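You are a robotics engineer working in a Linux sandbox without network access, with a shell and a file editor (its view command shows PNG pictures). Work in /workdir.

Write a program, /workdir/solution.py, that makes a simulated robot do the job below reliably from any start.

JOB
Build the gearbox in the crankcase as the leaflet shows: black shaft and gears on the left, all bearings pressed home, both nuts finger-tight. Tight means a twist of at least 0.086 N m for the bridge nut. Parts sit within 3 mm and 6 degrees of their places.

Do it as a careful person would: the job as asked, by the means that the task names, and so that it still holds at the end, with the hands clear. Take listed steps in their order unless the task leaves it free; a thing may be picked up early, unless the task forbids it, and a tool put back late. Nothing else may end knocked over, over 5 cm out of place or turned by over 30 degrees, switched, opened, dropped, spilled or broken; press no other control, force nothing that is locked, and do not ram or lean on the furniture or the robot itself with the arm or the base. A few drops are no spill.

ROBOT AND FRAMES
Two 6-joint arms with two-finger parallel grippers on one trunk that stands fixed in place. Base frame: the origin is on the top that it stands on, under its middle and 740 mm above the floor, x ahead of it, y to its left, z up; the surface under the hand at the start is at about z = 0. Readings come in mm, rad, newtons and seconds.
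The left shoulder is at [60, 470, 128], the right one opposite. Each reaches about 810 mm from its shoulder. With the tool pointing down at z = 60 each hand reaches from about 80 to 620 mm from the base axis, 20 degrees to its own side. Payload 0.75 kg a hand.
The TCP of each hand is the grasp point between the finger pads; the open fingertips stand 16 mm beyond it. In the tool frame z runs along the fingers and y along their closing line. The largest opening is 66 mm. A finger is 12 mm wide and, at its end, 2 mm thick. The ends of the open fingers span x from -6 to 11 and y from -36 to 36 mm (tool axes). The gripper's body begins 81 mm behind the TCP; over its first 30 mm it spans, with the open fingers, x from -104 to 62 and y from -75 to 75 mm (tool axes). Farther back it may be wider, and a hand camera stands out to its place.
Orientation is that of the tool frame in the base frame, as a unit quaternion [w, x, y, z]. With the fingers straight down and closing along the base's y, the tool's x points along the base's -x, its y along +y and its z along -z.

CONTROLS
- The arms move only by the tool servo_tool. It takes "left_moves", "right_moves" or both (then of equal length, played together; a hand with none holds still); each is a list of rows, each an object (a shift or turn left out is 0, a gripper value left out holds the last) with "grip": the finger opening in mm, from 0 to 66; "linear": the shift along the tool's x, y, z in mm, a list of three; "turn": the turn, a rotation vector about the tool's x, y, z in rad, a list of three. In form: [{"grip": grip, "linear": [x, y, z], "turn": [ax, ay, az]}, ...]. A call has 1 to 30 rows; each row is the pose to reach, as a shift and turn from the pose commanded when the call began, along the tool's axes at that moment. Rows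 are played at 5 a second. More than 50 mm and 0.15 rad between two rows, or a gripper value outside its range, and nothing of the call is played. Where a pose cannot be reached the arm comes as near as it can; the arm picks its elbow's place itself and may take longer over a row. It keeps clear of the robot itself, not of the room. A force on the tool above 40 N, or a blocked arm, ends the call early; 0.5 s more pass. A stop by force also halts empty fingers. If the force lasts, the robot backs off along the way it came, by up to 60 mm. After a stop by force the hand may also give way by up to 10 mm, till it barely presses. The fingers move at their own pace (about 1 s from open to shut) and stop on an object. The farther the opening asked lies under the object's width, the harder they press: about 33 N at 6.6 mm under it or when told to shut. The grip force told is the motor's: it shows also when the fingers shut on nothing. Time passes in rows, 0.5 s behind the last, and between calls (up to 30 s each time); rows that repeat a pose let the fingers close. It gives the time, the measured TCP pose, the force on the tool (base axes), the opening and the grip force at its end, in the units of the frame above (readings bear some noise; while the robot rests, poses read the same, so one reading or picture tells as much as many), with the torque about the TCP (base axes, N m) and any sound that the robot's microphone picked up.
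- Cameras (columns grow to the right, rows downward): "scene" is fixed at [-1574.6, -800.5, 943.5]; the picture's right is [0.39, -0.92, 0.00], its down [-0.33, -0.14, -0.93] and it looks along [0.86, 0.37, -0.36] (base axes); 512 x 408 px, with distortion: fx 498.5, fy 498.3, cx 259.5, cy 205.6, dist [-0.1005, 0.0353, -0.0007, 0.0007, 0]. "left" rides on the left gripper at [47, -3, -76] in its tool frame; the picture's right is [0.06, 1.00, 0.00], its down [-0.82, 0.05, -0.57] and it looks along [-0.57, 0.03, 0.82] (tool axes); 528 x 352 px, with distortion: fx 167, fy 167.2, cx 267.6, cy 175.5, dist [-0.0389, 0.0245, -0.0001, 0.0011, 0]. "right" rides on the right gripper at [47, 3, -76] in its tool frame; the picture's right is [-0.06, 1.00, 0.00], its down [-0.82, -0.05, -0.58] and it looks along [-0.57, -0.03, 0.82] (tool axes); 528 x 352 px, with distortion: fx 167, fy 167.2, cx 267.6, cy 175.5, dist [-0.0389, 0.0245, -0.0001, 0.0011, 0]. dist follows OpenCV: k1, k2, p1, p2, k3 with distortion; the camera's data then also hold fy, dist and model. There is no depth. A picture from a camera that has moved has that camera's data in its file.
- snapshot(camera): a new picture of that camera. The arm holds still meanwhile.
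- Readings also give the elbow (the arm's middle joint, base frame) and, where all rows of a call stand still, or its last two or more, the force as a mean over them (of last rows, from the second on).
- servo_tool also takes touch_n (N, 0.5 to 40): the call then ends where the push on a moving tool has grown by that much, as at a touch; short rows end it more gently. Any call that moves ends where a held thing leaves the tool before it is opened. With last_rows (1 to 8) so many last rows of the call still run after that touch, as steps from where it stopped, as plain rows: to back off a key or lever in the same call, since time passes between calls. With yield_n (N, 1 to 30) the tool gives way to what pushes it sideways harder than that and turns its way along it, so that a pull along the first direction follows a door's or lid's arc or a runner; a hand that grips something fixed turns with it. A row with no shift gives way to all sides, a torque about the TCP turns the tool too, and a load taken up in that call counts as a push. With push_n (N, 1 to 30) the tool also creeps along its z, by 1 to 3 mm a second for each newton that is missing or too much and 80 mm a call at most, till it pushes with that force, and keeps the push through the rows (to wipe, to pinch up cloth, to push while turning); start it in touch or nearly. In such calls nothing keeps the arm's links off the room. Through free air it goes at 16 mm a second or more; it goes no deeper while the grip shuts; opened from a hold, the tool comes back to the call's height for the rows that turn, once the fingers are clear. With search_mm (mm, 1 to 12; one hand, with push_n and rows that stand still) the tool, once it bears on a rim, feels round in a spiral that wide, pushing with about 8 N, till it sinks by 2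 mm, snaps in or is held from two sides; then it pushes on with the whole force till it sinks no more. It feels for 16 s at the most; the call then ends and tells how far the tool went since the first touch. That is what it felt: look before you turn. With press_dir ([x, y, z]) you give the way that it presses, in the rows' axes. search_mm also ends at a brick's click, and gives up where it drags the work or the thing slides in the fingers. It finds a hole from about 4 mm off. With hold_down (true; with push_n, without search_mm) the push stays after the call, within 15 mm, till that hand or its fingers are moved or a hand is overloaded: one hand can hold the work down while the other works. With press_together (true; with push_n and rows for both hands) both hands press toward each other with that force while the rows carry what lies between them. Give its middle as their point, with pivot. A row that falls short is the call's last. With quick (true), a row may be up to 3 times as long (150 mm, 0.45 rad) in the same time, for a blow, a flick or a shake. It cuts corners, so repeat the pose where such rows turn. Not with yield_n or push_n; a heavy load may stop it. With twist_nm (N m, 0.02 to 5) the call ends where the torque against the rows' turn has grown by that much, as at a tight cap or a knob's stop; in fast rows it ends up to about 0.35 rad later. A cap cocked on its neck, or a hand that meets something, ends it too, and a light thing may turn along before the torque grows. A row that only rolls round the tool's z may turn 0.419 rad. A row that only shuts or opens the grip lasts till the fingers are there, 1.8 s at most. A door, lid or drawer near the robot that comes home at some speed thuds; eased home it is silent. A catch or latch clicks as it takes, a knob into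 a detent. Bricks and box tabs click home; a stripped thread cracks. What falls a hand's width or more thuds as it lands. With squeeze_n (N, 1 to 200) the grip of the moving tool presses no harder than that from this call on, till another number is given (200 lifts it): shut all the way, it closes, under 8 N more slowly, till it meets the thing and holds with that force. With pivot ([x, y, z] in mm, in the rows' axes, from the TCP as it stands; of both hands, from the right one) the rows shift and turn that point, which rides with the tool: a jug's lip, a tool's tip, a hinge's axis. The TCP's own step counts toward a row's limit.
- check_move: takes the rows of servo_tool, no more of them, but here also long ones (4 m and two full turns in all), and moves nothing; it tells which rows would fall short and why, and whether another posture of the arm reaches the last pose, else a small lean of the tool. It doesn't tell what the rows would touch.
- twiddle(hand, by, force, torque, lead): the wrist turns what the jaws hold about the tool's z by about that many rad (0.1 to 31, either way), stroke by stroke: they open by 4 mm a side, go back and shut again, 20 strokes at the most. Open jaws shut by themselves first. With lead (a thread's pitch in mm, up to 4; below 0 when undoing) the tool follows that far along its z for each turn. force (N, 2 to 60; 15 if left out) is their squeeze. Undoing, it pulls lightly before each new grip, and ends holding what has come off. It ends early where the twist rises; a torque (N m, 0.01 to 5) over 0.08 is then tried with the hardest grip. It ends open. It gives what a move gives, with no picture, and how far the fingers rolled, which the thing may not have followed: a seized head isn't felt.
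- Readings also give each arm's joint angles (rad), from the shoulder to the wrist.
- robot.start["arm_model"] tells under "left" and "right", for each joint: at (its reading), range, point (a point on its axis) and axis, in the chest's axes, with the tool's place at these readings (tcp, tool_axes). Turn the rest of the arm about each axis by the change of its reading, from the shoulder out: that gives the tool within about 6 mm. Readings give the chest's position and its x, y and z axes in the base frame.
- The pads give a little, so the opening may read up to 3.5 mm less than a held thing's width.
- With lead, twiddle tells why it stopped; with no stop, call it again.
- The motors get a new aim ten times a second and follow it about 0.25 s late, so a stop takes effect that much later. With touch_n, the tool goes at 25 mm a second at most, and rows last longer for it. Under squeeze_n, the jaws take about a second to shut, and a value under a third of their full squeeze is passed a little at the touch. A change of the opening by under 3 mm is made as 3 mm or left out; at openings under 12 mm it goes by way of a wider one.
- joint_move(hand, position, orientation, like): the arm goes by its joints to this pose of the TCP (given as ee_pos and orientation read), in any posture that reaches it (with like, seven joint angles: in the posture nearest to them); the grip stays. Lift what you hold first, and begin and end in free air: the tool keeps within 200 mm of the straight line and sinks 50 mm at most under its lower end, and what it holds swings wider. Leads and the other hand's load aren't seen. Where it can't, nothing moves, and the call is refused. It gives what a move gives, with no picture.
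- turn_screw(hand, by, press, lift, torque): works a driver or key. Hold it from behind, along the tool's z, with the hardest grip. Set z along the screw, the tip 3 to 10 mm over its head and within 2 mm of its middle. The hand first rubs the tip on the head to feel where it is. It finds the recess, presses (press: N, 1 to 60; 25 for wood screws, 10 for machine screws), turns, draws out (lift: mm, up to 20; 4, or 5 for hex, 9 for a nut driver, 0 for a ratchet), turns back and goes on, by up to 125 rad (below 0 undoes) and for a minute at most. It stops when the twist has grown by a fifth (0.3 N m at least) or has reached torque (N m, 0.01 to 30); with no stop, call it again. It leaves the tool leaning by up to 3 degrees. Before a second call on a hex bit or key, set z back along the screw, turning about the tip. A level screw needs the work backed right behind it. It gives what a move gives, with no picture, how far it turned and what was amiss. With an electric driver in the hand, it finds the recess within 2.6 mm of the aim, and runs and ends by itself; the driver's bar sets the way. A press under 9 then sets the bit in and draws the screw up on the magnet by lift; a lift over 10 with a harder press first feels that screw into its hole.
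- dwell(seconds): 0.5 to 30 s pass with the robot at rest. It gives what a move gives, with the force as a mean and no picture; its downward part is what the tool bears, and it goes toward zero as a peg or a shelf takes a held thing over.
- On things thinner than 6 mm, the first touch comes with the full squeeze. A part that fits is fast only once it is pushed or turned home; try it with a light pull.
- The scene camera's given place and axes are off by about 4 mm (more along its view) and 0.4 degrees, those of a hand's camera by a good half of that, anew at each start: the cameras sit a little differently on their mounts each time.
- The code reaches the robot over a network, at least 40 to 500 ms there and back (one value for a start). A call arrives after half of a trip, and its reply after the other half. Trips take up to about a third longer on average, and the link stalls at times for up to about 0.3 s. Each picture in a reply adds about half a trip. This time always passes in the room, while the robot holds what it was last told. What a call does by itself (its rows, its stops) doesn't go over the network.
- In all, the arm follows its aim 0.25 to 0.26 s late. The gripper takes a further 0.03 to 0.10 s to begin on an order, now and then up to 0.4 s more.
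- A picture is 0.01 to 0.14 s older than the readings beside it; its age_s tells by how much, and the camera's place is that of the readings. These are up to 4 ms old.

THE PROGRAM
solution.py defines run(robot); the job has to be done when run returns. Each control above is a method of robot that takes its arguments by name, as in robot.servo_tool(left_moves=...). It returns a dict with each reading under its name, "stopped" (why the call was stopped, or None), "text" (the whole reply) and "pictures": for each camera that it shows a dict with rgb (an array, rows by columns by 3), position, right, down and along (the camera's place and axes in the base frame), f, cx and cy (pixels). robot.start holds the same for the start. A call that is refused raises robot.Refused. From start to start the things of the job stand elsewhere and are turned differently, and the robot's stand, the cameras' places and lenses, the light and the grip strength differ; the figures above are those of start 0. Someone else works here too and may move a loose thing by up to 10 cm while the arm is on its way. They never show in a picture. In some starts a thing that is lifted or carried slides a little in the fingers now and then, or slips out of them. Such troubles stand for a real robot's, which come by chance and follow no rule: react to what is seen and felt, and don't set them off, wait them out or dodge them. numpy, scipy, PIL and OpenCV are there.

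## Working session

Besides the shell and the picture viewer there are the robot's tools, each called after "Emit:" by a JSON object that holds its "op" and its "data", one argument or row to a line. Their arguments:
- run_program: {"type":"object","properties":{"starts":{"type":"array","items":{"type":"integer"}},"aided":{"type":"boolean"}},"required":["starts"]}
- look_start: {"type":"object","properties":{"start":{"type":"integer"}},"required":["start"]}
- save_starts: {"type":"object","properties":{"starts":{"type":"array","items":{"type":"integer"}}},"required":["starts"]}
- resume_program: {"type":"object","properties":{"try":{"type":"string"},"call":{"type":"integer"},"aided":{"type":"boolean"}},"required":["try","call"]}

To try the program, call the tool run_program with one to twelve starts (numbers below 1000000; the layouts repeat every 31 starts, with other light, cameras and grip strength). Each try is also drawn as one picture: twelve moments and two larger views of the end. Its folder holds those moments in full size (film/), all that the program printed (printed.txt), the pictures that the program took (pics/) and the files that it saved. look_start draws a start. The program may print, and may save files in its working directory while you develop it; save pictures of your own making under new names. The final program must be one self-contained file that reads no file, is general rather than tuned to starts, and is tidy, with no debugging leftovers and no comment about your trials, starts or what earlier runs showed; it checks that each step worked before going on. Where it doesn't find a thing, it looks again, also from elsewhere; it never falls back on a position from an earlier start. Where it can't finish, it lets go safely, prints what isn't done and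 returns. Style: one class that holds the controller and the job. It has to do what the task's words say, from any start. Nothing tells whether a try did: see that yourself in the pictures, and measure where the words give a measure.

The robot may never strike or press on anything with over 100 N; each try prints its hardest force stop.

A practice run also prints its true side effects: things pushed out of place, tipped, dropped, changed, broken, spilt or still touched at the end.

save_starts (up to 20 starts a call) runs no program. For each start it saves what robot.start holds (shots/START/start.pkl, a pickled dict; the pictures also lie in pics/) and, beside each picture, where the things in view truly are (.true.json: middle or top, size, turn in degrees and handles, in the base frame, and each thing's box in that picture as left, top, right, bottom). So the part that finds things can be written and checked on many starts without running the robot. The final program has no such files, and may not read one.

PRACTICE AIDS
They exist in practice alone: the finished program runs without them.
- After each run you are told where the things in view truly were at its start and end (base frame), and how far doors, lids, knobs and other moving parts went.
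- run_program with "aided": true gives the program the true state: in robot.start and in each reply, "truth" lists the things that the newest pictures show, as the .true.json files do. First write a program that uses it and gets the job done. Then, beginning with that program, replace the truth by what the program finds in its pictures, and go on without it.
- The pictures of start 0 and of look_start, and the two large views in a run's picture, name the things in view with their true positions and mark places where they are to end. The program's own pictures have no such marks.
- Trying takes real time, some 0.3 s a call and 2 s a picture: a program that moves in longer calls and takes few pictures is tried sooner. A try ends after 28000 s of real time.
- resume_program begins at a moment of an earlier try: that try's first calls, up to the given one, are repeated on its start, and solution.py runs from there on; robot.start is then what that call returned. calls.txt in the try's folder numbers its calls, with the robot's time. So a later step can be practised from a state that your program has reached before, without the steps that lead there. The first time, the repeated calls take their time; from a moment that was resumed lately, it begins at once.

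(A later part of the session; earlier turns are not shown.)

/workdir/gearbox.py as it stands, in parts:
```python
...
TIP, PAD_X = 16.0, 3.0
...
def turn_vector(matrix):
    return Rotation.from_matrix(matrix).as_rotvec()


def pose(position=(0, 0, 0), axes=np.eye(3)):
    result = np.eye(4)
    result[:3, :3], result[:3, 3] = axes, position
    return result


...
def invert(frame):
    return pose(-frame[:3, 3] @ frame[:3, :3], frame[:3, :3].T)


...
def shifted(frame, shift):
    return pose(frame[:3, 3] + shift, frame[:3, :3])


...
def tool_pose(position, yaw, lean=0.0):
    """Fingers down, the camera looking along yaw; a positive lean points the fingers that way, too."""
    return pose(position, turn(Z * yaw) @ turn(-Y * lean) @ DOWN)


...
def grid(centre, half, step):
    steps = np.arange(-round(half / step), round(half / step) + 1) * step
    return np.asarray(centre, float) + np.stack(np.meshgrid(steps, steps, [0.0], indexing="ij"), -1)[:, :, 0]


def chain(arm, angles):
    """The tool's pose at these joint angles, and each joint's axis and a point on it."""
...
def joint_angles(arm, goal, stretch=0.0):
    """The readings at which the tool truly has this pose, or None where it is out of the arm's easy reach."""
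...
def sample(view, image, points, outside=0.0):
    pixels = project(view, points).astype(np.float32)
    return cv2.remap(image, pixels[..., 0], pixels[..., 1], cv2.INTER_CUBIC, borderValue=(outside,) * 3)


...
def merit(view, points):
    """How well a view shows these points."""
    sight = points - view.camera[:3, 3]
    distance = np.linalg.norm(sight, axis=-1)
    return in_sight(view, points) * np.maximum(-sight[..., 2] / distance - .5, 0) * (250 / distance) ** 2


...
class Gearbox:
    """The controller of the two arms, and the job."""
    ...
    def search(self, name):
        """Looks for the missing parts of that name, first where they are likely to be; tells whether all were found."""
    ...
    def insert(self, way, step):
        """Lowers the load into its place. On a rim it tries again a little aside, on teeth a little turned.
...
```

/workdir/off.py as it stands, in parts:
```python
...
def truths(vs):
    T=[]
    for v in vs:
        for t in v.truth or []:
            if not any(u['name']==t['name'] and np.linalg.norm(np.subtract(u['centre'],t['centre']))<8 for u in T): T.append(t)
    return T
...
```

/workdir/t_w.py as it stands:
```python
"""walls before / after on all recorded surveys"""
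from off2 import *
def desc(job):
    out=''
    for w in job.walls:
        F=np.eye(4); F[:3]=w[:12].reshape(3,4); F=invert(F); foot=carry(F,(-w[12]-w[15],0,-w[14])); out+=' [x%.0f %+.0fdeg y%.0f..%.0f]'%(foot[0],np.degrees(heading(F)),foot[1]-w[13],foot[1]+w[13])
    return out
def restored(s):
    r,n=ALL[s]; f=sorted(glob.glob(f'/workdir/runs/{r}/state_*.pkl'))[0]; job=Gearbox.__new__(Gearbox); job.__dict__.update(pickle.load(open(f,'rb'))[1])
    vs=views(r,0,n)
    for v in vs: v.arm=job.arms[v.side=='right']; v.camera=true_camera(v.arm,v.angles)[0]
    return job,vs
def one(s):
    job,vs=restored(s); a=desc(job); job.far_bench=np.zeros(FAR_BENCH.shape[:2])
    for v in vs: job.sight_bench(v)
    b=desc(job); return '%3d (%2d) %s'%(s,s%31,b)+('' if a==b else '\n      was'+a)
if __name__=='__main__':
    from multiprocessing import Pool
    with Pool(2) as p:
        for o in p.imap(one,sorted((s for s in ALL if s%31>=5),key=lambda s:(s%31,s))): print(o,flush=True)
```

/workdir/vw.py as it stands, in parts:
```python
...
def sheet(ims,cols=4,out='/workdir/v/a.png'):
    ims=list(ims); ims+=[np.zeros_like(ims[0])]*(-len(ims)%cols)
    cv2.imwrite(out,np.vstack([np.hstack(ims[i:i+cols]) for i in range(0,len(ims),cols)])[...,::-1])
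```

```bash
cd /workdir; sed -n 300,570p src/30_vision.py
```

```text
    """The same for what shows through its bore."""
    spokes, depths = np.tile(circle(24), (2, 1)), np.repeat([.4, kind.height - .4], 24)
    rim = spokes * kind.bore - Z * depths[:, None]
    rays = rim - .3 * spokes - eye
    other_end = eye + rays * ((depths - kind.height - eye[2]) / rays[:, 2])[:, None]
    return np.c_[rim, unit(np.cross(np.cross(Z, spokes), rays))][np.linalg.norm(other_end[:, :2], axis=1) < kind.bore]


def plate_outline(kind, eye):
    """The same for a plate: the foot of the walls that face the eye, and the top of the others."""
    normals = kind.face[:, 3:]
    points = kind.face[:, :3] - Z * kind.wall * (((eye - kind.face[:, :3]) * normals).sum(1) > 0)[:, None]
    return np.c_[points, unit(np.cross(np.cross(normals, Z), points - eye))]


def outline(view, kind, frame):
    eye = carry(invert(frame), view.camera[:3, 3])
    marks = turned_outline(kind, eye) if kind.face is None else plate_outline(kind, eye)
    if kind.bore:
        marks = np.r_[marks, bore_outline(kind, eye)]
    return carry(frame, marks[:, :3]), marks[:, 3:] @ frame[:3, :3].T


def shown_face(view, kind, frame):
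    """The pose of that face of a ringed part which the view shows, if it shows one well."""
    facing = unit(view.camera[:3, 3] - middle(kind, frame)) @ frame[:3, 2]
    return frame @ pose(-Z * kind.height * (facing < 0)) if kind.rings and abs(facing) > .3 else None


def colour_edges(view, points, normals, span, axes):
    """For each point: how far along its normal the colour changes most, and how much."""
    steps = np.arange(-span - .5, span + .6, .25)
    line = points[:, None] + normals[:, None] * steps[:, None]
    rgb = sample(view, view.rgb, line).clip(0) + 20
    colours = rgb @ axes / rgb.mean((1, 2), keepdims=True)
    slopes = np.linalg.norm(ndimage.gaussian_filter1d(colours, 2, axis=1, order=1, mode="nearest"), axis=2) * 4
    best = (slopes * (1 - .3 * (steps / span) ** 2)).argmax(1).clip(1, len(steps) - 2)
    before, here, after = (slopes[np.arange(len(points)), best + k] for k in (-1, 0, 1))
    offsets = steps[best] + np.clip(.25 * summit(before, here, after), -.3, .3)
    return offsets, here * (np.abs(offsets) < span)


def outline_edges(view, kind, frame, span):
    """A row for each point of a part's outline that shows: how it moves with the part, the offset and the strength
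    of the picture's edge there, and whether the part's tint lies within."""
    grain = max(1, np.linalg.norm(middle(kind, frame) - view.camera[:3, 3]) / 130)
    face = shown_face(view, kind, frame)
    if face is None:
        points, normals = outline(view, kind, frame)
        axes = HUE_AXES if kind.glossy and lowest(kind, frame) < 20 and lies(frame) else EDGE_AXES
        offsets, strength = colour_edges(view, points, normals * grain, span, axes)
    else:
        (axis, inner, outer), spokes = kind.rings[0], circle(32) @ face[:3, :3].T
        points, spokes = face[:3, 3] + np.r_[spokes * inner, spokes * outer], np.r_[spokes, -spokes]
        normals = unit(np.cross(np.cross(face[:3, 2], spokes), points - view.camera[:3, 3]))
        normals *= np.sign((normals * spokes).sum(1))[:, None]
        offsets, strength = edges(view, channel(view, axis) / view.rgb.mean(), points, normals * grain, span)
    filled = tinted(sample(view, view.colours, (points - 2 * normals)[None]), kind.tint)[0]
    shown = in_sight(view, points) & unscreened(view, points)
    points, normals = carry(invert(frame), points), normals @ frame[:3, :3] / grain
    return np.c_[normals, np.cross(points, normals), offsets, strength, filled][shown]


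def fit_outline(views, kind, frame, restraint):
    """The pose near the frame at which a part's outline lies on the pictures' edges, and the share that does."""
    start, change = frame, np.zeros(6)
    for span in (4, 2.5, 1.5, 1.5) if len(views) == 1 else (6, 4, 2.5, 1.5, 1.5):
        rows = np.vstack([outline_edges(view, kind, frame, span) for view in views])
        if len(rows) < 12:
            return frame, 0.0
        slopes, (offsets, strength, filled), step = rows[:, :6], rows[:, 6:].T, np.zeros(6)
        for _ in range(5):
            misses = offsets - slopes @ step
            weights = np.clip(strength / .08 - .2, 0, 1) * robust(misses, span / 4) ** 2
            step += np.linalg.lstsq(np.r_[slopes * weights[:, None], restraint],
                                    np.r_[misses * weights, -restraint @ (change + step)], rcond=None)[0]
        change += step
        frame = start @ pose(change[:3], turn(change[3:]))
    good, normals = (np.abs(misses) < .6) & (strength > .06), slopes[:, :3]
    some, whole = (part.T @ part + .2 * np.eye(3) for part in (normals[good], normals))
    weakest_way = np.linalg.eigvals(np.linalg.solve(whole, some)).real.min()
    return frame, (good.mean() + weakest_way) / 2 * min(1, .3 + filled.mean())


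def restraint_of(frame, spread, pivot):
    """What a shift and turn in the frame cost, the spread being along and about the pivot's axes."""
    local = invert(pivot) @ frame
    rows = np.kron(np.eye(2), local[:3, :3])
    rows[:3, 3:] = np.cross(local[:3, 3], local[:3, :3].T).T
    return rows / np.array(spread)[:, None]


def best_fit(views, kind, frames, spread, pivot=None):
    """The pose of a part that is about in one of these frames, and how well it fits.

    Poses far beyond the spread, or from frames after the first, have to fit clearly better."""
    if kind is PARTS["sprocket"]:
        frames = [frame @ pose(axes=turn(Z * quarter * np.pi / 26)) for frame in frames for quarter in (0, 1, -1, 2)]
    fits = []
    for index, (frame, slack) in enumerate([(frames[0], 1)] + [(frame, 5) for frame in frames]):
        restraint = restraint_of(frame, spread, pose(frame[:3, 3]) if pivot is None else pivot) / slack
        if kind.rings and len(views) == 1 and unit(carry(invert(frame), views[0].camera[:3, 3]))[2] > .45:
            rings = [fit_ring(views[0], ring, frame, restraint) for ring in kind.rings]
            fitted, share = max(rings, key=lambda fit: fit[1])
        else:
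            fitted, share = fit_outline(views, kind, frame, restraint)
        fits.append((share - .1 * min(index, 2), fitted, share))
    return max(fits, key=lambda fit: fit[0])[1:]


def measure(view, kind, frames, spread, pivot=None):
    """That pose, if it fits well enough, else None."""
    fitted, share = best_fit([view], kind, frames, spread, pivot)
    return fitted if share > .42 else None


def agreement(views, kind, frame, spread):
    """A part's pose, put right in the clearest of the views, and how well two of them bear it out."""
    clearest = sorted(views, key=lambda view: -merit(view, middle(kind, frame)))[:4]
    fitted, _ = best_fit(clearest, kind, [frame], spread)
    return fitted, sum(sorted(best_fit([view], kind, [fitted], SAME)[1] for view in clearest)[-2:]) / 2


def telling_image(view, kind):
    """The picture in the colour of a part's ring, or its colours and where they are the part's; NaN on the fingers."""
    if kind.rings:
        image = channel(view, kind.rings[0][0]) / view.rgb.mean()
    else:
        image = np.dstack([view.colours * COLOUR_WEIGHT, tinted(view.colours, kind.tint)])
    image = cv2.GaussianBlur(image, (0, 0), .8)
    image[~view.clear] = np.nan
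    return image


def prominence(view, image, kind, frame, shifts):
    """How clearly a part's ring or outline stands out in that image, for each shift of its frame."""
    if kind.rings:
        face, (_, inner, outer) = shown_face(view, kind, frame), kind.rings[0]
        if face is None:
            return np.zeros(len(shifts))
        ring, *beside = (sample(view, image, shifts[:, None] + carry(face, circle(16) * radius))
                         for radius in ((inner + outer) / 2, inner - 2, outer + 2))
        return np.nan_to_num(np.clip((ring - np.maximum(*beside)) / .2, -.3, 1)).mean(1)
    points, normals = (marks[np.linspace(0, len(marks) - 1, 24, dtype=int)] for marks in outline(view, kind, frame))
    inside, outside = (sample(view, image, shifts[:, None] + points + normals * step) for step in (-1.8, 2.5))
    contrast = np.minimum(np.linalg.norm((inside - outside)[..., :3], axis=2) / .3, 1)
    return np.nan_to_num(contrast * inside[..., 3] * (1 - outside[..., 3] / 2)).mean(1)


def strays_in(views, kind, point, half, solids, posts):
    """Where within half of a point a part shows that has come to rest on the solids or on a post, as (score, frame)."""
    size = half + np.hypot(kind.radius + kind.length / 2, kind.height / 2)
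    cells = grid(point * (1, 1, 0), size, VOXEL)[:, :, None] + Z * np.arange(-10, 165, VOXEL)[:, None]
    within = (np.abs(cells - point)[..., :2].max(-1) < half) & (cells[..., 2] > 0) & (cells[..., 2] < 140)
    bulky = solids[(solids[:, 15] > 9) | (solids[:, 14] < 6) | (solids[:, 12] > 0)]
    gaps = np.array([gaps_to(layer, np.r_[bulky, [solid(pose(), 3000, 100)]]) for layer in cells])
    on_post = np.linalg.norm(cells[..., None, :2] - posts[:, :2], axis=-1).min(-1) < VOXEL
    images, found = [telling_image(view, kind) for view in views], []
    for stance in stances(kind):
        free = within.copy()
        for *offset, size in np.unique(np.rint(carry_balls(stance, balls_of(kind)) / (VOXEL, VOXEL, VOXEL, 1)), axis=0):
            free &= np.roll(gaps > size - 1.3, -np.array(offset, int), (0, 1, 2))
        places = cells[free & (on_post | ~np.roll(free, 1, 2))]
        tiles = (places[:, :2] - cells[0, 0, 0, :2]) // 90 @ (1, 100)
        for tile in (places[tiles == number] for number in np.unique(tiles)):
            centre = tile.mean(0)
            scores = [prominence(view, image, kind, shifted(stance, centre), tile - centre)
                      for view, image in zip(views, images)]
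            score = np.sort(scores, 0)[-3:].mean(0)
            found.append((score.max(), shifted(stance, tile[score.argmax()])))
    return found


def dark_dots(view, centre, half, floor=.78):
    """Bolt holes: dark dots on a light ground, on the level of the centre."""
    points, distance = grid(centre, half + 7, .6), radii(6, .6)
    grey = sample(view, channel(view, LIGHT), points)
    window = distance < 6
    dot = cv2.GaussianBlur((distance > 2.6).astype(np.float32), (0, 0), 1.2)
    dot = (dot - dot[window].mean()) * window
    mean = correlate(grey, window / window.sum())
    spread = np.sqrt(np.maximum(correlate(grey * grey, window) - mean ** 2 * window.sum(), 1))
    common = correlate(grey, dot)
    score = common / spread / np.linalg.norm(dot) * (common / (dot ** 2).sum() > .3 * mean + 10)
    inside = (np.abs(points - centre).max(2) < half + .7) & in_sight(view, points)
    return [point for _, point in peaks(score * inside, points, floor, 13)]


def refine_camera(view, rays, points, spread):
    """The camera's pose that puts the rays on the points, within spread of its present one; the misses."""
    change, level = np.zeros(6), pose(Z * points[0, 2])
    for _ in range(8):
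        camera = nudged(view.camera, change)
        seen = carry(level, on_plane(camera, rays, level))
        misses = np.linalg.norm(seen - points, axis=1)
        weights = np.tile(robust(misses, max(.4, 2 * np.median(misses))) / .2, 2)
        slopes = np.vstack([plane_slopes(camera, seen, np.tile(axis, (len(seen), 1))) for axis in (X, Y)])
        errors = (points - seen)[:, :2].T.ravel()
        change += np.linalg.lstsq(np.r_[slopes * weights[:, None], np.diag(1 / np.array(spread))],
                                  np.r_[errors * weights, -change / spread], rcond=None)[0]
    return nudged(view.camera, change), misses


def match_bolt_holes(view, centre, half):
    """Finds the crankcase's pattern of holes unaided: its rough frame and {hole number: ray}, or None."""
    dots = np.array(dark_dots(view, np.r_[centre[:2], RIM_Z], half)[:40]).reshape(-1, 3)
    seen, model = dots[:, :2] @ (1, 1j), BOLT_HOLES @ (1, 1j)
    guesses = []
    for a, b in zip(*np.triu_indices(len(model), 1)):
        scales = (seen[None] - seen[:, None]) / (model[b] - model[a])
        for i, j in np.argwhere((np.abs(np.log(np.abs(scales) + 1e-9)) < .25) & (np.abs(np.angle(scales)) < .8)):
            gaps = np.abs((model - model[a])[:, None] * scales[i, j] + seen[i] - seen)
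            guesses.append((np.exp(-(gaps.min(1) / 9) ** 2).sum(), gaps))
    for _, gaps in sorted(guesses, key=lambda guess: -guess[0])[:8]:
        holes = np.flatnonzero(gaps.min(1) < 14)
        if len(holes) < 5:
            continue
        matches = gaps.argmin(1)[holes]
        scale, origin = np.polyfit(model[holes], seen[matches], 1)
        case = pose((origin.real, origin.imag, 0), turn(Z * np.angle(scale)))
        rays = rays_to(view, dots[matches])
        _, misses = refine_camera(view, rays, bolt_holes(case)[holes], [40] * 3 + [.15] * 3)
        if (misses < .8).sum() >= 5:
            return case, {hole: ray for hole, ray, miss in zip(holes, rays, misses) if miss < .8}
    return None


def bolt_holes(case):
    return carry(case, np.c_[BOLT_HOLES, np.full(len(BOLT_HOLES), RIM_Z)])


def track_bolt_holes(view, case, reach):
    """{hole number: ray} for the holes that show within reach of where they should."""
    rays = {}
    for number, hole in enumerate(bolt_holes(case)):
        sight = hole - view.camera[:3, 3]
        if unit(sight)[2] < -.5 and np.linalg.norm(sight) < 380 and in_sight(view, hole):
            dots = dark_dots(view, hole, reach)
            if dots:
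                rays[number] = rays_to(view, dots[0])
    return rays


def clear_of(view, bodies):
    """Which pixels are well clear of the picture's border and of these convex bodies, given by their corners."""
    mask = np.ones(view.rgb.shape[:2], np.uint8)
    for corners in bodies:
        cv2.fillConvexPoly(mask, np.rint(cv2.convexHull(project(view, corners).astype(np.float32))).astype(np.int32), 0)
    mask[[0, -1]] = mask[:, [0, -1]] = 0
    return cv2.erode(mask, np.ones((5, 5), np.uint8)) > 0


def clear_of_fingers(view):
    both = carry(view.camera @ invert(true_mount(view.arm)), fingers(view.width))
    return clear_of(view, [finger[first:first + 8] for finger in both for first in (0, 4, 8)])


class Failure(Exception):
    """A step that did not work, and how many of its attempts that uses up."""

    def __init__(self, text, weight=1):
        super().__init__(text)
        self.weight = weight
```

```bash
cd /workdir; cat > t_f.py <<'EOF'
from t_w import *
job,vs=restored(22); c=np.array([130,-460,0.])
best=sorted(vs,key=lambda v:-merit(v,np.array([173,-445,0.])))[:6]
ims=[]
for v in best:
    print(v.n,v.side,v.camera[:3,3].round())
    P=grid(c,130,.55); im=sample(v,(255*(v.rgb/255)**.6).astype(np.float32),P).clip(0,255).astype(np.uint8).copy()
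    r=np.linalg.norm((P-job.arms[1].shoulder)[...,:2],axis=2)
    for R in (60,102,115): im[np.abs(r-R)<.3]=(255,0,255)
    im=np.ascontiguousarray(im[::-1,::-1]); cv2.putText(im,str(v.n),(3,14),0,.5,(255,0,255)); ims.append(im)
sheet(ims,3)
print([t for t in truths(vs) if 'nut' in t['name']], job.arms[1].shoulder, job.arms[1].calibration[:5])
EOF
python3 t_f.py; cut -c1-200 runs/062_start22/log.txt | head -40
```

```text
83 right [ 297. -458.  241.]
80 right [ 288. -551.  241.]
87 right [ 184. -263.  244.]
74 right [ 407. -370.  246.]
61 right [236. -52. 253.]
56 right [272. -41. 262.]
[{'name': 'bridge nut', 'centre': [302.0, -368.0, 5.0], 'size': [17.0, 17.0, 10.0], 'yaw': -174.0, 'tilt': 0, 'foot_top_z': [0.0, 10.0]}, {'name': 'bridge nut', 'centre': [173.0, -445.0, 5.0], 'size': [17.0, 17.0, 10.0], 'yaw': -4.0, 'tilt': 0, 'foot_top_z': [0.0, 10.0]}] [  60. -470.  128.] [ 0.34  0.41  1.42 -0.    0.  ]
89 t=212 EXPLORED cpu 62 case [275.  -51.7   0. ] missing ['nut']
     small bearing [313.6 143.5   4. ] tilt 0 yaw -0
     large bearing [393.9  92.6   5. ] tilt 0 yaw -0
     red silver gear [ 312.2 -261.5    6. ] tilt 0 yaw -0
     large bearing [271.5 211.1   5. ] tilt 0 yaw -0
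     red black gear [159.7 229.6   6. ] tilt 0 yaw 0
     blue black gear [110.8 138.4   6. ] tilt 0 yaw 0
     small bearing [325.2 402.5   4. ] tilt 0 yaw 0
     yellow black gear [254.1 298.7   6. ] tilt 0 yaw -0
     white gear [ 216.1 -271.5    6.6] tilt 1 yaw -0
     yellow silver gear [  52.3 -110.7    6.2] tilt 1 yaw -0
     blue silver gear [  85.2 -331.3    6. ] tilt 0 yaw -0
     board [453.9 190.6   8. ] tilt 0 yaw 92
     bridge [ 419.9 -223.7    5. ] tilt 0 yaw 105
     sprocket [ 315.  -440.     6.5] tilt 0 yaw -1
     main shaft [367.  202.1  41.5] tilt 0 yaw -0
     output shaft [454.9 155.8  56. ] tilt 0 yaw 0
     spacer [ 90.7 225.6   4. ] tilt 0 yaw -0
     spacer [ 70.4 345.3   4. ] tilt 0 yaw 0
     nut [ 298.2 -369.9    5. ] tilt 0 yaw 0
89 STATE ('clear_fallen', 'output shaft', -21) t=212
89 t=212 BEGIN clear_fallen output shaft -21
89 t=212 OK clear_fallen output shaft -21 cpu 0 
89 STATE ('clear_fallen', 'main shaft', 21) t=212
89 t=212 BEGIN clear_fallen main shaft 21
89 t=212 OK clear_fallen main shaft 21 cpu 0 
89 t=212   scan nut 2
92 t=246   look_at [ 404.8 -758.7    0. ] right
94 t=250   look_at [ 404.8 -758.7    0. ] right
97 t=258   look_at [ 404.8 -758.7    0. ] right
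99 t=262   look_at [ 473.6 -755.3    0. ] right
101 t=266   look_at [ 473.6 -755.3    0. ] right
104 t=274   look_at [ 473.6 -755.3    0. ] right
104 t=274   scan nut 27
107 t=282   look_at [320.   0.   0.] left
109 t=286   look_at [320.   0.   0.] left
112 t=295   look_at [ 320. -170.    0.] right
114 t=299   look_at [ 320. -170.    0.] right
117 t=306   look_at [490.   0.   0.] left
119 t=311   look_at [490.   0.   0.] left
```

View /workdir/v/a.png

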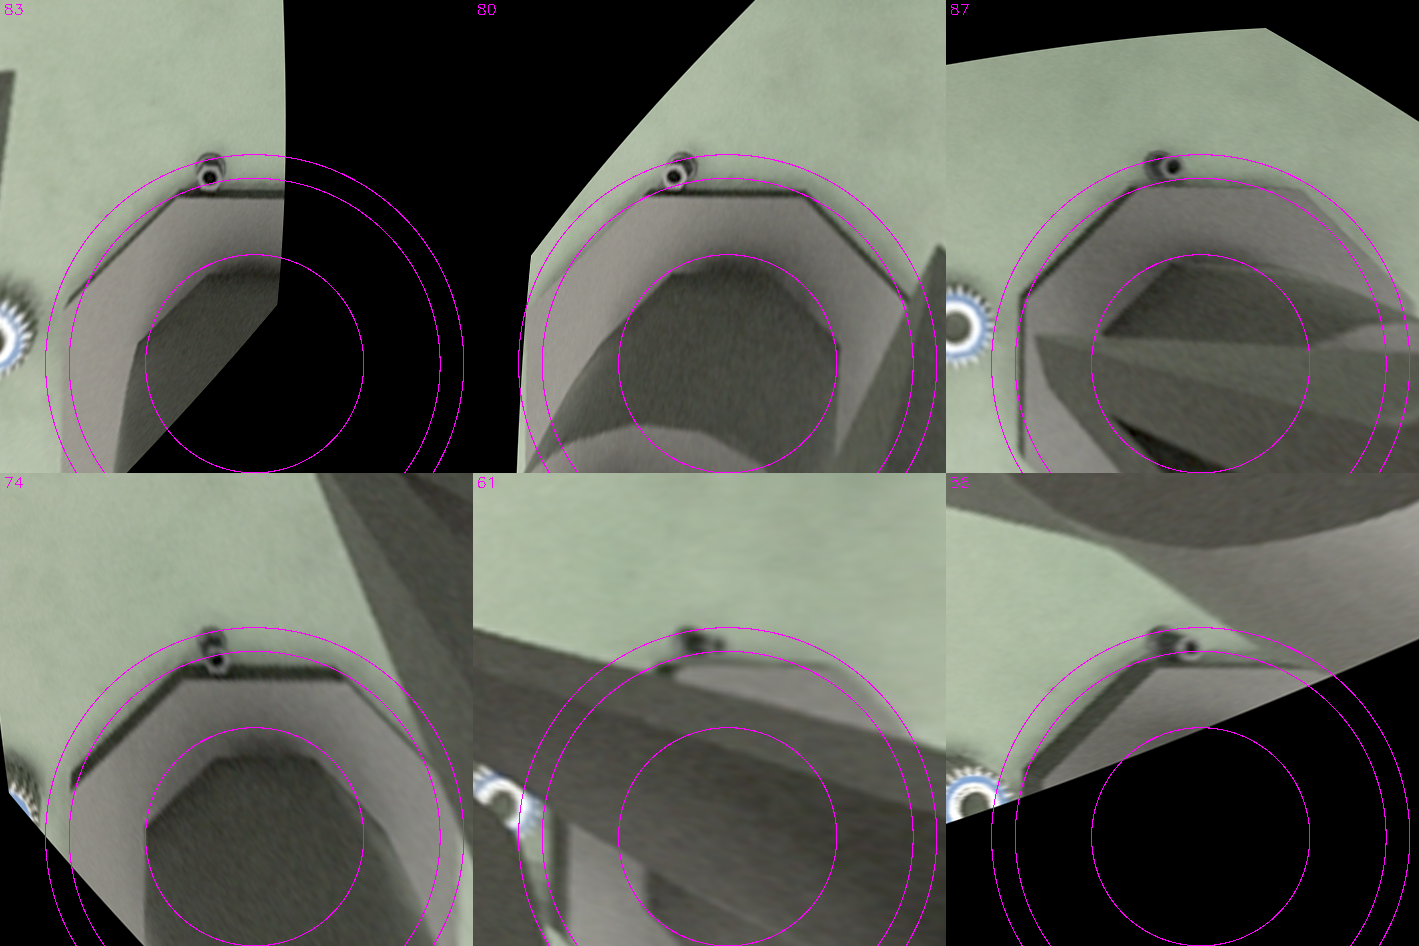

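```bash
cd /workdir; cat devrun.py; cp solution.py /tmp/solution_dev_old.py; cat > solution.py <<'EOF'
import sys,pickle; sys.path.insert(0,'/workdir')
from gearbox import *
def run(robot):
    job=Gearbox(robot); arm=job.arms[1]; origin=invert(chain(arm,arm.command)[0]); seen=set()
    def row(t): s=origin@t; return {"grip":25.0,"linear":s[:3,3].tolist(),"turn":turn_vector(s[:3,:3]).tolist()}
    for r in (105,113,125,140):
        p=np.array([60+r,-445+0*r,5.])
        for yaw in (.2,.2+.8,.2+1.57,.2+2.4,.2+2.8):
            out=[]
            for inward in (0,.15,.3,.5,.8):
                if yaw>1 and yaw<2 and inward: continue
                lean=inward*(1 if yaw>1.6 else -1)
                goal=tool_pose(p,yaw,lean)@pose((0,0,-TIP)); mid=tool_pose((330,-400,150),yaw/2,0)
                q=joint_angles(arm,goal)
                try: t=robot.check_move(right_moves=[row(mid),row(tool_pose((300,-445,100),yaw,0)),row(shifted(goal,40*Z)),row(goal)])['text']
                except robot.Refused as e: t='REFUSED '+str(e)
                print(r,'yaw %.1f lean %.2f'%(yaw,lean),'ik',None if q is None else q.round(2).tolist(),t[:330].replace('\n',' | '))
    print(arm.limits)
EOF
```

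```text
"""dev wrapper: logs every call, pickles state for resume."""
import numpy as np, pickle, time, os, json, traceback
np.set_printoptions(linewidth=200,suppress=True,precision=2)
LOG=open('log.txt','w')
def log(*a): print(*a,file=LOG,flush=True)
class Proxy:
    def __init__(s,robot,n=0): s._r=robot; s.start=robot.start; s.Refused=robot.Refused; s.n=n; s.texts=open('texts.txt','w'); s.t=0; s.truth=robot.start.get('truth')
    def __getattr__(s,name):
        f=getattr(s._r,name)
        def g(**kw):
            s.n+=1
            try: r=f(**kw)
            except s.Refused as e:
                log(s.n,'REFUSED',name,e); raise
            s.t=r.get('t',s.t)
            if r.get('truth'): s.truth=r['truth']
            print('###',s.n,name,{k:(len(v) if k.endswith('moves') else v) for k,v in kw.items()},'\n',r['text'],file=s.texts,flush=True)
            if r.get('stopped'): log(s.n,'STOPPED',name,r['stopped'])
            return r
        return g
def save(job,tag=''):
    d={k:v for k,v in job.__dict__.items() if k not in('robot','reply')}
    d['case_views']=[type(v)(**dict(v.__dict__,rgb=v.rgb.astype(np.uint8) if 'output' in tag or tag=='drop' else None,colours=None,clear=None)) for v in job.case_views]
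    pickle.dump((job.robot.n,d),open(f'state_{job.robot.n:04d}.pkl','wb')); log(job.robot.n,'STATE',tag,'t=%.0f'%job.robot.t)
def load(cls,robot,path):
    n,d=pickle.load(open(path,'rb')); job=cls.__new__(cls); job.__dict__.update(d); job.robot=Proxy(robot,n)
    for v in job.__dict__.setdefault('case_views',[]): v.rgb=None if v.rgb is None else v.rgb.astype(np.float32)
    return job
def keep_views(job):
    """store every view (small) for offline work"""
    os.makedirs('views',exist_ok=True); cls=type(job); look=cls.look
    def look2(s,arm):
        v=look(s,arm)
        pickle.dump(dict(n=s.robot.n,side=arm.side,angles=v.angles,camera=v.camera,lens=v.lens,rgb=v.rgb.astype(np.uint8),width=arm.width,arm=arm,others=[a.angles for a in s.arms],case=s.case,screens=v.screens,truth=s.robot.truth),open(f'views/{s.robot.n:04d}.pkl','wb'))
        return v
    cls.look=look2
```

Emit:
{"op": "run_program", "data": {
  "starts": [22]
}}

```text
start 22: the program ran to its end; ended at 8 s after 84 calls; force stops 0; side effects: none; picture: runs/064_start22/film.png
truly, at the start (base frame, mm): main shaft middle [366.0, 205.0, 42.0], turned 96.0 degrees; output shaft middle [454.0, 159.0, 56.0], turned -88.0 degrees; white ringed silver gear middle [219.0, -270.0, 6.0], turned -81.0 degrees; red ringed silver gear middle [315.0, -259.0, 6.0], turned -120.0 degrees; yellow ringed black gear middle [252.0, 300.0, 6.0], turned -174.0 degrees; yellow ringed silver gear middle [54.0, -111.0, 6.0], turned -22.0 degrees; bearing bridge middle [422.0, -221.0, 5.0], turned -75.0 degrees; front sprocket middle [320.0, -438.0, 6.0], turned -83.0 degrees; large bearing middle [394.0, 95.0, 5.0], turned -89.0 degrees; large bearing middle [270.0, 213.0, 5.0], turned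 133.0 degrees; small bearing middle [313.0, 146.0, 4.0], turned 24.0 degrees; bridge nut middle [302.0, -368.0, 5.0], turned -174.0 degrees; small bearing middle [322.0, 404.0, 4.0], turned -57.0 degrees; bridge nut middle [173.0, -445.0, 5.0], turned -4.0 degrees; shaft board middle [453.0, 194.0, 8.0], turned -88.0 degrees; box of nitrile gloves middle [656.0, -580.0, 33.0], turned -95.0 degrees
truly, at the end (base frame, mm): main shaft middle [366.0, 205.0, 42.0], turned 96.0 degrees; output shaft middle [454.0, 159.0, 56.0], turned -88.0 degrees; white ringed silver gear middle [219.0, -270.0, 6.0], turned -81.0 degrees; red ringed silver gear middle [315.0, -259.0, 6.0], turned -120.0 degrees; yellow ringed black gear middle [252.0, 300.0, 6.0], turned -174.0 degrees; yellow ringed silver gear middle [54.0, -111.0, 6.0], turned -22.0 degrees; bearing bridge middle [422.0, -221.0, 5.0], turned -75.0 degrees; front sprocket middle [320.0, -438.0, 6.0], turned -83.0 degrees; large bearing middle [394.0, 95.0, 5.0], turned -89.0 degrees; large bearing middle [270.0, 213.0, 5.0], turned 133.0 degrees; small bearing middle [313.0, 146.0, 4.0], turned 24.0 degrees; bridge nut middle [302.0, -368.0, 5.0], turned -174.0 degrees; small bearing middle [322.0, 404.0, 4.0], turned -57.0 degrees; bridge nut middle [173.0, -445.0, 5.0], turned -4.0 degrees; shaft board middle [453.0, 194.0, 8.0], turned -88.0 degrees; box of nitrile gloves middle [656.0, -580.0, 33.0], turned -95.0 degrees
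short by 9.0 mm and 0.017 rad; no clear posture reaches the last pose from here; it does with the tool turned by [-0.052, 0.244, -0.052] rad about the base axes)
140 yaw 1.0 lean -0.50 ik [0.52, -0.06, 2.54, -0.25, 1.13, -0.32] right hand would fall short: row 4 (row 4: the arm would meet the robot's body; short by 38.0 mm and 0.017 rad; no clear posture reaches the last pose from here; it does with the tool turned by [-0.227, 0.14, 0.0] rad about the base axes)
140 yaw 1.0 lean -0.80 ik [0.61, 0.19, 2.4, -0.29, 1.32, -0.21] every row is in reach
140 yaw 1.8 lean 0.00 ik [0.18, -0.46, 2.77, -0.0, 0.83, -1.59] right hand would fall short: row 3, 4 (row 3: the arm would meet the robot's body; short by 16.0 mm and 0.0 rad; no clear posture reaches the last pose from here)
140 yaw 2.6 lean 0.00 ik [0.18, -0.46, 2.77, -0.0, 0.83, -2.42] right hand would fall short: row 3, 4 (row 3: the arm would meet the robot's body; short by 7.0 mm and 0.0 rad; no clear posture reaches the last pose from here; it does with the tool turned by [-0.454, 0.262, 0.0] rad about the base axes)
140 yaw 2.6 lean 0.15 ik [0.05, -0.34, 2.7, 0.11, 0.91, -2.62] right hand would fall short: row 4 (row 4: the arm would meet the robot's body; short by 40.0 mm and 0.0 rad; no clear posture reaches the last pose from here; it does with the tool turned by [-0.07, 0.244, 0.035] rad about the base axes)
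140 yaw 2.6 lean 0.30 ik [-0.04, -0.22, 2.62, 0.17, 1.01, -2.75] right hand would fall short: row 4 (row 4: the arm would meet the robot's body; short by 33.0 mm and 0.0 rad; no clear posture reaches the last pose from here; it does with the tool turned by [-0.209, 0.122, 0.07] rad about the base axes)
140 yaw 2.6 lean 0.50 ik [-0.12, -0.05, 2.52, 0.22, 1.14, -2.86] every row is in reach
140 yaw 2.6 lean 0.80 ik None every row is in reach
140 yaw 3.0 lean 0.00 ik [0.18, -0.46, 2.77, -0.0, 0.83, -2.82] right hand would fall short: row 4 (row 4: the arm would meet the robot's body; short by 21.0 mm and 0.0 rad; no clear posture reaches the last pose from here; it does with the tool turned by [-0.262, 0.035, 0.0] rad about the base axes)
140 yaw 3.0 lean 0.15 ik [0.12, -0.32, 2.68, 0.05, 0.93, -2.91] every row is in reach
140 yaw 3.0 lean 0.30 ik None every row is in reach
140 yaw 3.0 lean 0.50 ik None every row is in reach
140 yaw 3.0 lean 0.80 ik None every row is in reach
[[-3.05433  3.05433]
 [-1.81514  1.22173]
 [ 0.03491  3.10669]
 [-3.05433  3.05433]
 [-1.8326   2.19911]
 [-3.05433  3.05433]]
```

```bash
cd /workdir; sed -e 's/right hand would fall short: //; s/the arm would meet the robot.s body/BODY/g; s/no clear posture reaches the last pose from here//; s/it does with the tool turned by/turn/; s/rad about the base axes//' runs/064_start22/printed.txt | cut -c1-170
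```

```text
105 yaw 0.2 lean 0.00 ik [0.23, -0.63, 2.86, 0.0, 0.91, 0.03] row 3, 4 (row 3: BODY; short by 17.0 mm and 0.0 rad; )
105 yaw 0.2 lean -0.15 ik [0.23, -0.45, 2.78, 0.0, 0.97, 0.02] row 3, 4 (row 3: BODY; short by 11.0 mm and 0.017 rad; )
105 yaw 0.2 lean -0.30 ik [0.22, -0.3, 2.7, 0.01, 1.04, 0.02] row 3, 4 (row 3: BODY; short by 11.0 mm and 0.017 rad; ; turn [-0.419, 0.297, 0.105] )
105 yaw 0.2 lean -0.50 ik [0.22, -0.1, 2.59, 0.01, 1.15, 0.01] row 3, 4 (row 3: BODY; short by 10.0 mm and 0.035 rad; another posture of the arm reaches the last pose)
105 yaw 0.2 lean -0.80 ik [0.21, 0.17, 2.44, 0.01, 1.33, 0.01] row 3, 4 (row 3: BODY; short by 10.0 mm and 0.052 rad; another posture of the arm reaches the last pose)
105 yaw 1.0 lean 0.00 ik [0.23, -0.63, 2.86, -0.0, 0.91, -0.77] row 3, 4 (row 3: BODY; short by 49.0 mm and 0.0 rad; )
105 yaw 1.0 lean -0.15 ik [0.4, -0.49, 2.8, -0.1, 0.96, -0.53] row 3, 4 (row 3: BODY; short by 47.0 mm and 0.052 rad; )
105 yaw 1.0 lean -0.30 ik [0.51, -0.34, 2.73, -0.16, 1.02, -0.38] row 3, 4 (row 3: BODY; short by 44.0 mm and 0.087 rad; )
105 yaw 1.0 lean -0.50 ik [0.61, -0.15, 2.64, -0.2, 1.12, -0.26] row 3, 4 (row 3: BODY; short by 42.0 mm and 0.14 rad; )
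105 yaw 1.0 lean -0.80 ik [0.69, 0.13, 2.5, -0.23, 1.29, -0.16] row 3, 4 (row 3: BODY; short by 36.0 mm and 0.209 rad; )
105 yaw 1.8 lean 0.00 ik [0.24, -0.63, 2.86, -0.0, 0.91, -1.53] row 3, 4 (row 3: BODY; short by 47.0 mm and 0.0 rad; )
105 yaw 2.6 lean 0.00 ik [0.24, -0.63, 2.86, -0.0, 0.91, -2.36] row 3, 4 (row 3: BODY; short by 38.0 mm and 0.0 rad; )
105 yaw 2.6 lean 0.15 ik [0.06, -0.49, 2.8, 0.1, 0.96, -2.6] row 3, 4 (row 3: BODY; short by 35.0 mm and 0.035 rad; )
105 yaw 2.6 lean 0.30 ik [-0.05, -0.34, 2.73, 0.16, 1.02, -2.75] row 3, 4 (row 3: BODY; short by 33.0 mm and 0.07 rad; )
105 yaw 2.6 lean 0.50 ik [-0.14, -0.15, 2.64, 0.21, 1.12, -2.88] row 3, 4 (row 3: BODY; short by 27.0 mm and 0.105 rad; )
105 yaw 2.6 lean 0.80 ik None row 3, 4 (row 3: BODY; short by 22.0 mm and 0.175 rad; )
105 yaw 3.0 lean 0.00 ik [0.24, -0.63, 2.86, -0.0, 0.91, -2.77] row 3, 4 (row 3: BODY; short by 24.0 mm and 0.0 rad; )
105 yaw 3.0 lean 0.15 ik [0.15, -0.46, 2.79, 0.05, 0.96, -2.88] row 3, 4 (row 3: BODY; short by 19.0 mm and 0.017 rad; )
105 yaw 3.0 lean 0.30 ik None row 3, 4 (row 3: BODY; short by 16.0 mm and 0.035 rad; )
105 yaw 3.0 lean 0.50 ik None row 3, 4 (row 3: BODY; short by 10.0 mm and 0.035 rad; ; turn [-0.454, 0.07, 0.244] )
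105 yaw 3.0 lean 0.80 ik None row 3, 4 (row 3: BODY; short by 11.0 mm and 0.07 rad; another posture of the arm reaches the last pose)
113 yaw 0.2 lean 0.00 ik [0.22, -0.58, 2.84, 0.0, 0.88, 0.02] row 3, 4 (row 3: BODY; short by 8.0 mm and 0.0 rad; ; turn [-0.436, 0.297, 0.0] )
113 yaw 0.2 lean -0.15 ik [0.21, -0.42, 2.76, 0.0, 0.96, 0.01] row 4 (row 4: BODY; short by 39.0 mm and 0.0 rad; ; turn [-0.209, 0.14, 0.017] )
113 yaw 0.2 lean -0.30 ik [0.21, -0.27, 2.67, 0.0, 1.04, 0.01] row 4 (row 4: BODY; short by 32.0 mm and 0.0 rad; another posture of the arm reaches the last pose)
113 yaw 0.2 lean -0.50 ik [0.21, -0.08, 2.56, 0.0, 1.16, 0.01] row 4 (row 4: BODY; short by 34.0 mm and 0.0 rad; another posture of the arm reaches the last pose)
113 yaw 0.2 lean -0.80 ik [0.21, 0.19, 2.41, 0.01, 1.35, 0.0] every row is in reach
113 yaw 1.0 lean 0.00 ik [0.22, -0.58, 2.84, -0.0, 0.88, -0.78] row 3, 4 (row 3: BODY; short by 41.0 mm and 0.0 rad; )
113 yaw 1.0 lean -0.15 ik [0.38, -0.45, 2.78, -0.11, 0.94, -0.55] row 3, 4 (row 3: BODY; short by 39.0 mm and 0.052 rad; )
113 yaw 1.0 lean -0.30 ik [0.49, -0.31, 2.71, -0.17, 1.02, -0.4] row 3, 4 (row 3: BODY; short by 36.0 mm and 0.087 rad; )
113 yaw 1.0 lean -0.50 ik [0.59, -0.13, 2.62, -0.22, 1.12, -0.27] row 3, 4 (row 3: BODY; short by 32.0 mm and 0.122 rad; )
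113 yaw 1.0 lean -0.80 ik [0.67, 0.15, 2.48, -0.25, 1.3, -0.17] row 3, 4 (row 3: BODY; short by 28.0 mm and 0.175 rad; )
113 yaw 1.8 lean 0.00 ik [0.22, -0.59, 2.84, -0.0, 0.88, -1.55] row 3, 4 (row 3: BODY; short by 39.0 mm and 0.0 rad; )
113 yaw 2.6 lean 0.00 ik [0.22, -0.59, 2.84, -0.0, 0.88, -2.38] row 3, 4 (row 3: BODY; short by 30.0 mm and 0.0 rad; )
113 yaw 2.6 lean 0.15 ik [0.06, -0.45, 2.78, 0.1, 0.94, -2.61] row 3, 4 (row 3: BODY; short by 27.0 mm and 0.035 rad; )
113 yaw 2.6 lean 0.30 ik [-0.05, -0.31, 2.71, 0.17, 1.02, -2.75] row 3, 4 (row 3: BODY; short by 24.0 mm and 0.052 rad; )
113 yaw 2.6 lean 0.50 ik [-0.14, -0.12, 2.62, 0.21, 1.12, -2.88] row 3, 4 (row 3: BODY; short by 19.0 mm and 0.087 rad; )
113 yaw 2.6 lean 0.80 ik None row 3, 4 (row 3: BODY; short by 13.0 mm and 0.087 rad; ; turn [-0.314, 0.192, 0.367] )
113 yaw 3.0 lean 0.00 ik [0.22, -0.59, 2.84, -0.0, 0.88, -2.78] row 3, 4 (row 3: BODY; short by 16.0 mm and 0.0 rad; )
113 yaw 3.0 lean 0.15 ik [0.14, -0.43, 2.76, 0.05, 0.95, -2.89] row 3, 4 (row 3: BODY; short by 12.0 mm and 0.017 rad; ; turn [-0.314, 0.419, 0.052] )
113 yaw 3.0 lean 0.30 ik None row 3, 4 (row 3: BODY; short by 8.0 mm and 0.017 rad; ; turn [-0.157, 0.209, 0.052] )
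113 yaw 3.0 lean 0.50 ik None row 4 (row 4: BODY; short by 11.0 mm and 0.0 rad; another posture of the arm reaches the last pose)
113 yaw 3.0 lean 0.80 ik None every row is in reach
125 yaw 0.2 lean 0.00 ik [0.2, -0.52, 2.81, 0.0, 0.86, -0.0] row 4 (row 4: BODY; short by 24.0 mm and 0.0 rad; ; turn [-0.227, 0.14, 0.0] )
125 yaw 0.2 lean -0.15 ik [0.2, -0.37, 2.72, -0.0, 0.94, -0.0] every row is in reach
125 yaw 0.2 lean -0.30 ik [0.2, -0.23, 2.63, -0.0, 1.04, -0.0] every row is in reach
125 yaw 0.2 lean -0.50 ik [0.2, -0.04, 2.52, -0.0, 1.17, -0.0] every row is in reach
125 yaw 0.2 lean -0.80 ik [0.2, 0.21, 2.36, -0.0, 1.37, -0.0] every row is in reach
125 yaw 1.0 lean 0.00 ik [0.2, -0.52, 2.81, -0.0, 0.86, -0.8] row 3, 4 (row 3: BODY; short by 31.0 mm and 0.0 rad; )
125 yaw 1.0 lean -0.15 ik [0.35, -0.4, 2.75, -0.11, 0.92, -0.58] row 3, 4 (row 3: BODY; short by 27.0 mm and 0.035 rad; )
125 yaw 1.0 lean -0.30 ik [0.46, -0.27, 2.68, -0.18, 1.01, -0.42] row 3, 4 (row 3: BODY; short by 24.0 mm and 0.052 rad; )
125 yaw 1.0 lean -0.50 ik [0.55, -0.1, 2.58, -0.23, 1.12, -0.3] row 3, 4 (row 3: BODY; short by 20.0 mm and 0.087 rad; )
125 yaw 1.0 lean -0.80 ik [0.64, 0.17, 2.44, -0.27, 1.31, -0.19] row 3, 4 (row 3: BODY; short by 15.0 mm and 0.105 rad; ; turn [-0.436, 0.279, 0.0] )
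125 yaw 1.8 lean 0.00 ik [0.2, -0.53, 2.81, -0.0, 0.86, -1.57] row 3, 4 (row 3: BODY; short by 29.0 mm and 0.0 rad; )
125 yaw 2.6 lean 0.00 ik [0.2, -0.53, 2.81, -0.0, 0.86, -2.4] row 3, 4 (row 3: BODY; short by 20.0 mm and 0.0 rad; )
125 yaw 2.6 lean 0.15 ik [0.06, -0.4, 2.74, 0.11, 0.93, -2.61] row 3, 4 (row 3: BODY; short by 16.0 mm and 0.017 rad; )
125 yaw 2.6 lean 0.30 ik [-0.04, -0.27, 2.67, 0.17, 1.01, -2.75] row 3, 4 (row 3: BODY; short by 12.0 mm and 0.035 rad; ; turn [-0.436, 0.262, 0.157] )
125 yaw 2.6 lean 0.50 ik [-0.13, -0.09, 2.58, 0.21, 1.13, -2.87] row 3, 4 (row 3: BODY; short by 7.0 mm and 0.035 rad; ; turn [-0.192, 0.122, 0.122] )
125 yaw 2.6 lean 0.80 ik None every row is in reach
125 yaw 3.0 lean 0.00 ik [0.2, -0.53, 2.81, -0.0, 0.86, -2.8] row 3, 4 (row 3: BODY; short by 6.0 mm and 0.0 rad; ; turn [-0.314, 0.419, 0.0] )
125 yaw 3.0 lean 0.15 ik [0.13, -0.38, 2.73, 0.05, 0.94, -2.9] row 4 (row 4: BODY; short by 39.0 mm and 0.0 rad; ; turn [-0.157, 0.209, 0.035] )
125 yaw 3.0 lean 0.30 ik None every row is in reach
125 yaw 3.0 lean 0.50 ik None every row is in reach
125 yaw 3.0 lean 0.80 ik None every row is in reach
140 yaw 0.2 lean 0.00 ik [0.18, -0.46, 2.77, 0.0, 0.83, -0.02] every row is in reach
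140 yaw 0.2 lean -0.15 ik [0.18, -0.31, 2.68, -0.0, 0.93, -0.02] every row is in reach
140 yaw 0.2 lean -0.30 ik [0.18, -0.18, 2.59, -0.01, 1.03, -0.01] every row is in reach
140 yaw 0.2 lean -0.50 ik [0.19, -0.0, 2.47, -0.01, 1.18, -0.01] every row is in reach
140 yaw 0.2 lean -0.80 ik [0.19, 0.24, 2.31, -0.01, 1.39, -0.01] every row is in reach
140 yaw 1.0 lean 0.00 ik [0.18, -0.46, 2.77, -0.0, 0.83, -0.82] row 3, 4 (row 3: BODY; short by 17.0 mm and 0.0 rad; )
140 yaw 1.0 lean -0.15 ik [0.32, -0.35, 2.7, -0.12, 0.91, -0.6] row 3, 4 (row 3: BODY; short by 14.0 mm and 0.017 rad; ; turn [-0.105, 0.506, -0.052] )
140 yaw 1.0 lean -0.30 ik [0.42, -0.23, 2.63, -0.19, 1.0, -0.45] row 3, 4 (row 3: BODY; short by 9.0 mm and 0.017 rad; ; turn [-0.052, 0.244, -0.052] )
140 yaw 1.0 lean -0.50 ik [0.52, -0.06, 2.54, -0.25, 1.13, -0.32] row 4 (row 4: BODY; short by 38.0 mm and 0.017 rad; ; turn [-0.227, 0.14, 0.0] )
140 yaw 1.0 lean -0.80 ik [0.61, 0.19, 2.4, -0.29, 1.32, -0.21] every row is in reach
140 yaw 1.8 lean 0.00 ik [0.18, -0.46, 2.77, -0.0, 0.83, -1.59] row 3, 4 (row 3: BODY; short by 16.0 mm and 0.0 rad; )
140 yaw 2.6 lean 0.00 ik [0.18, -0.46, 2.77, -0.0, 0.83, -2.42] row 3, 4 (row 3: BODY; short by 7.0 mm and 0.0 rad; ; turn [-0.454, 0.262, 0.0] )
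140 yaw 2.6 lean 0.15 ik [0.05, -0.34, 2.7, 0.11, 0.91, -2.62] row 4 (row 4: BODY; short by 40.0 mm and 0.0 rad; ; turn [-0.07, 0.244, 0.035] )
140 yaw 2.6 lean 0.30 ik [-0.04, -0.22, 2.62, 0.17, 1.01, -2.75] row 4 (row 4: BODY; short by 33.0 mm and 0.0 rad; ; turn [-0.209, 0.122, 0.07] )
140 yaw 2.6 lean 0.50 ik [-0.12, -0.05, 2.52, 0.22, 1.14, -2.86] every row is in reach
140 yaw 2.6 lean 0.80 ik None every row is in reach
140 yaw 3.0 lean 0.00 ik [0.18, -0.46, 2.77, -0.0, 0.83, -2.82] row 4 (row 4: BODY; short by 21.0 mm and 0.0 rad; ; turn [-0.262, 0.035, 0.0] )
140 yaw 3.0 lean 0.15 ik [0.12, -0.32, 2.68, 0.05, 0.93, -2.91] every row is in reach
140 yaw 3.0 lean 0.30 ik None every row is in reach
140 yaw 3.0 lean 0.50 ik None every row is in reach
140 yaw 3.0 lean 0.80 ik None every row is in reach
[[-3.05433  3.05433]
 [-1.81514  1.22173]
 [ 0.03491  3.10669]
 [-3.05433  3.05433]
 [-1.8326   2.19911]
 [-3.05433  3.05433]]
```

```bash
cd /workdir; cat > solution.py <<'EOF'
import sys,pickle,re; sys.path.insert(0,'/workdir')
from gearbox import *
def run(robot):
    job=Gearbox(robot); arm=job.arms[1]; origin=invert(chain(arm,arm.command)[0])
    def row(t,g): s=origin@t; return {"grip":g,"linear":s[:3,3].tolist(),"turn":turn_vector(s[:3,:3]).tolist()}
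    def limit(az,z,lean,g=25.0,dyaw=0):
        u=np.array([np.cos(az),np.sin(az),0]); at=lambda r:tool_pose(np.array([60,-470,z])+u*r,az+dyaw,lean)@pose((0,0,-TIP))
        t=robot.check_move(right_moves=[row(shifted(at(260),Z*80),g),row(at(200),g),row(at(80),g)])['text']
        m=re.search(r'row (\d): (.*?); short by (\S+) mm',t)
        return '%6.0f%s'%(80+float(m.group(3)),' ' if m.group(1)=='3' and 'body' in m.group(2) else '?') if m else '    ok '
    L=(0,-.3,-.5,-.65,-.8,-1.0,-1.15,-1.3)
    print(L)
    for az in (0,.22,.5,.78,1.2,1.57):
        for z in (5,45): print('az %.2f z %2d'%(az,z),''.join(limit(az,z,l) for l in L))
    for z in (12,25,70,100,140): print('az .22 z %3d'%z,''.join(limit(.22,z,l) for l in L))
    for g in (2.0,18.0,40.0): print('grip',g,''.join(limit(.22,5,l,g) for l in L))
    for d in (-.4,.4): print('dyaw',d,''.join(limit(.22,5,l,25.,d) for l in L))
EOF
```

```text
(no output)
```

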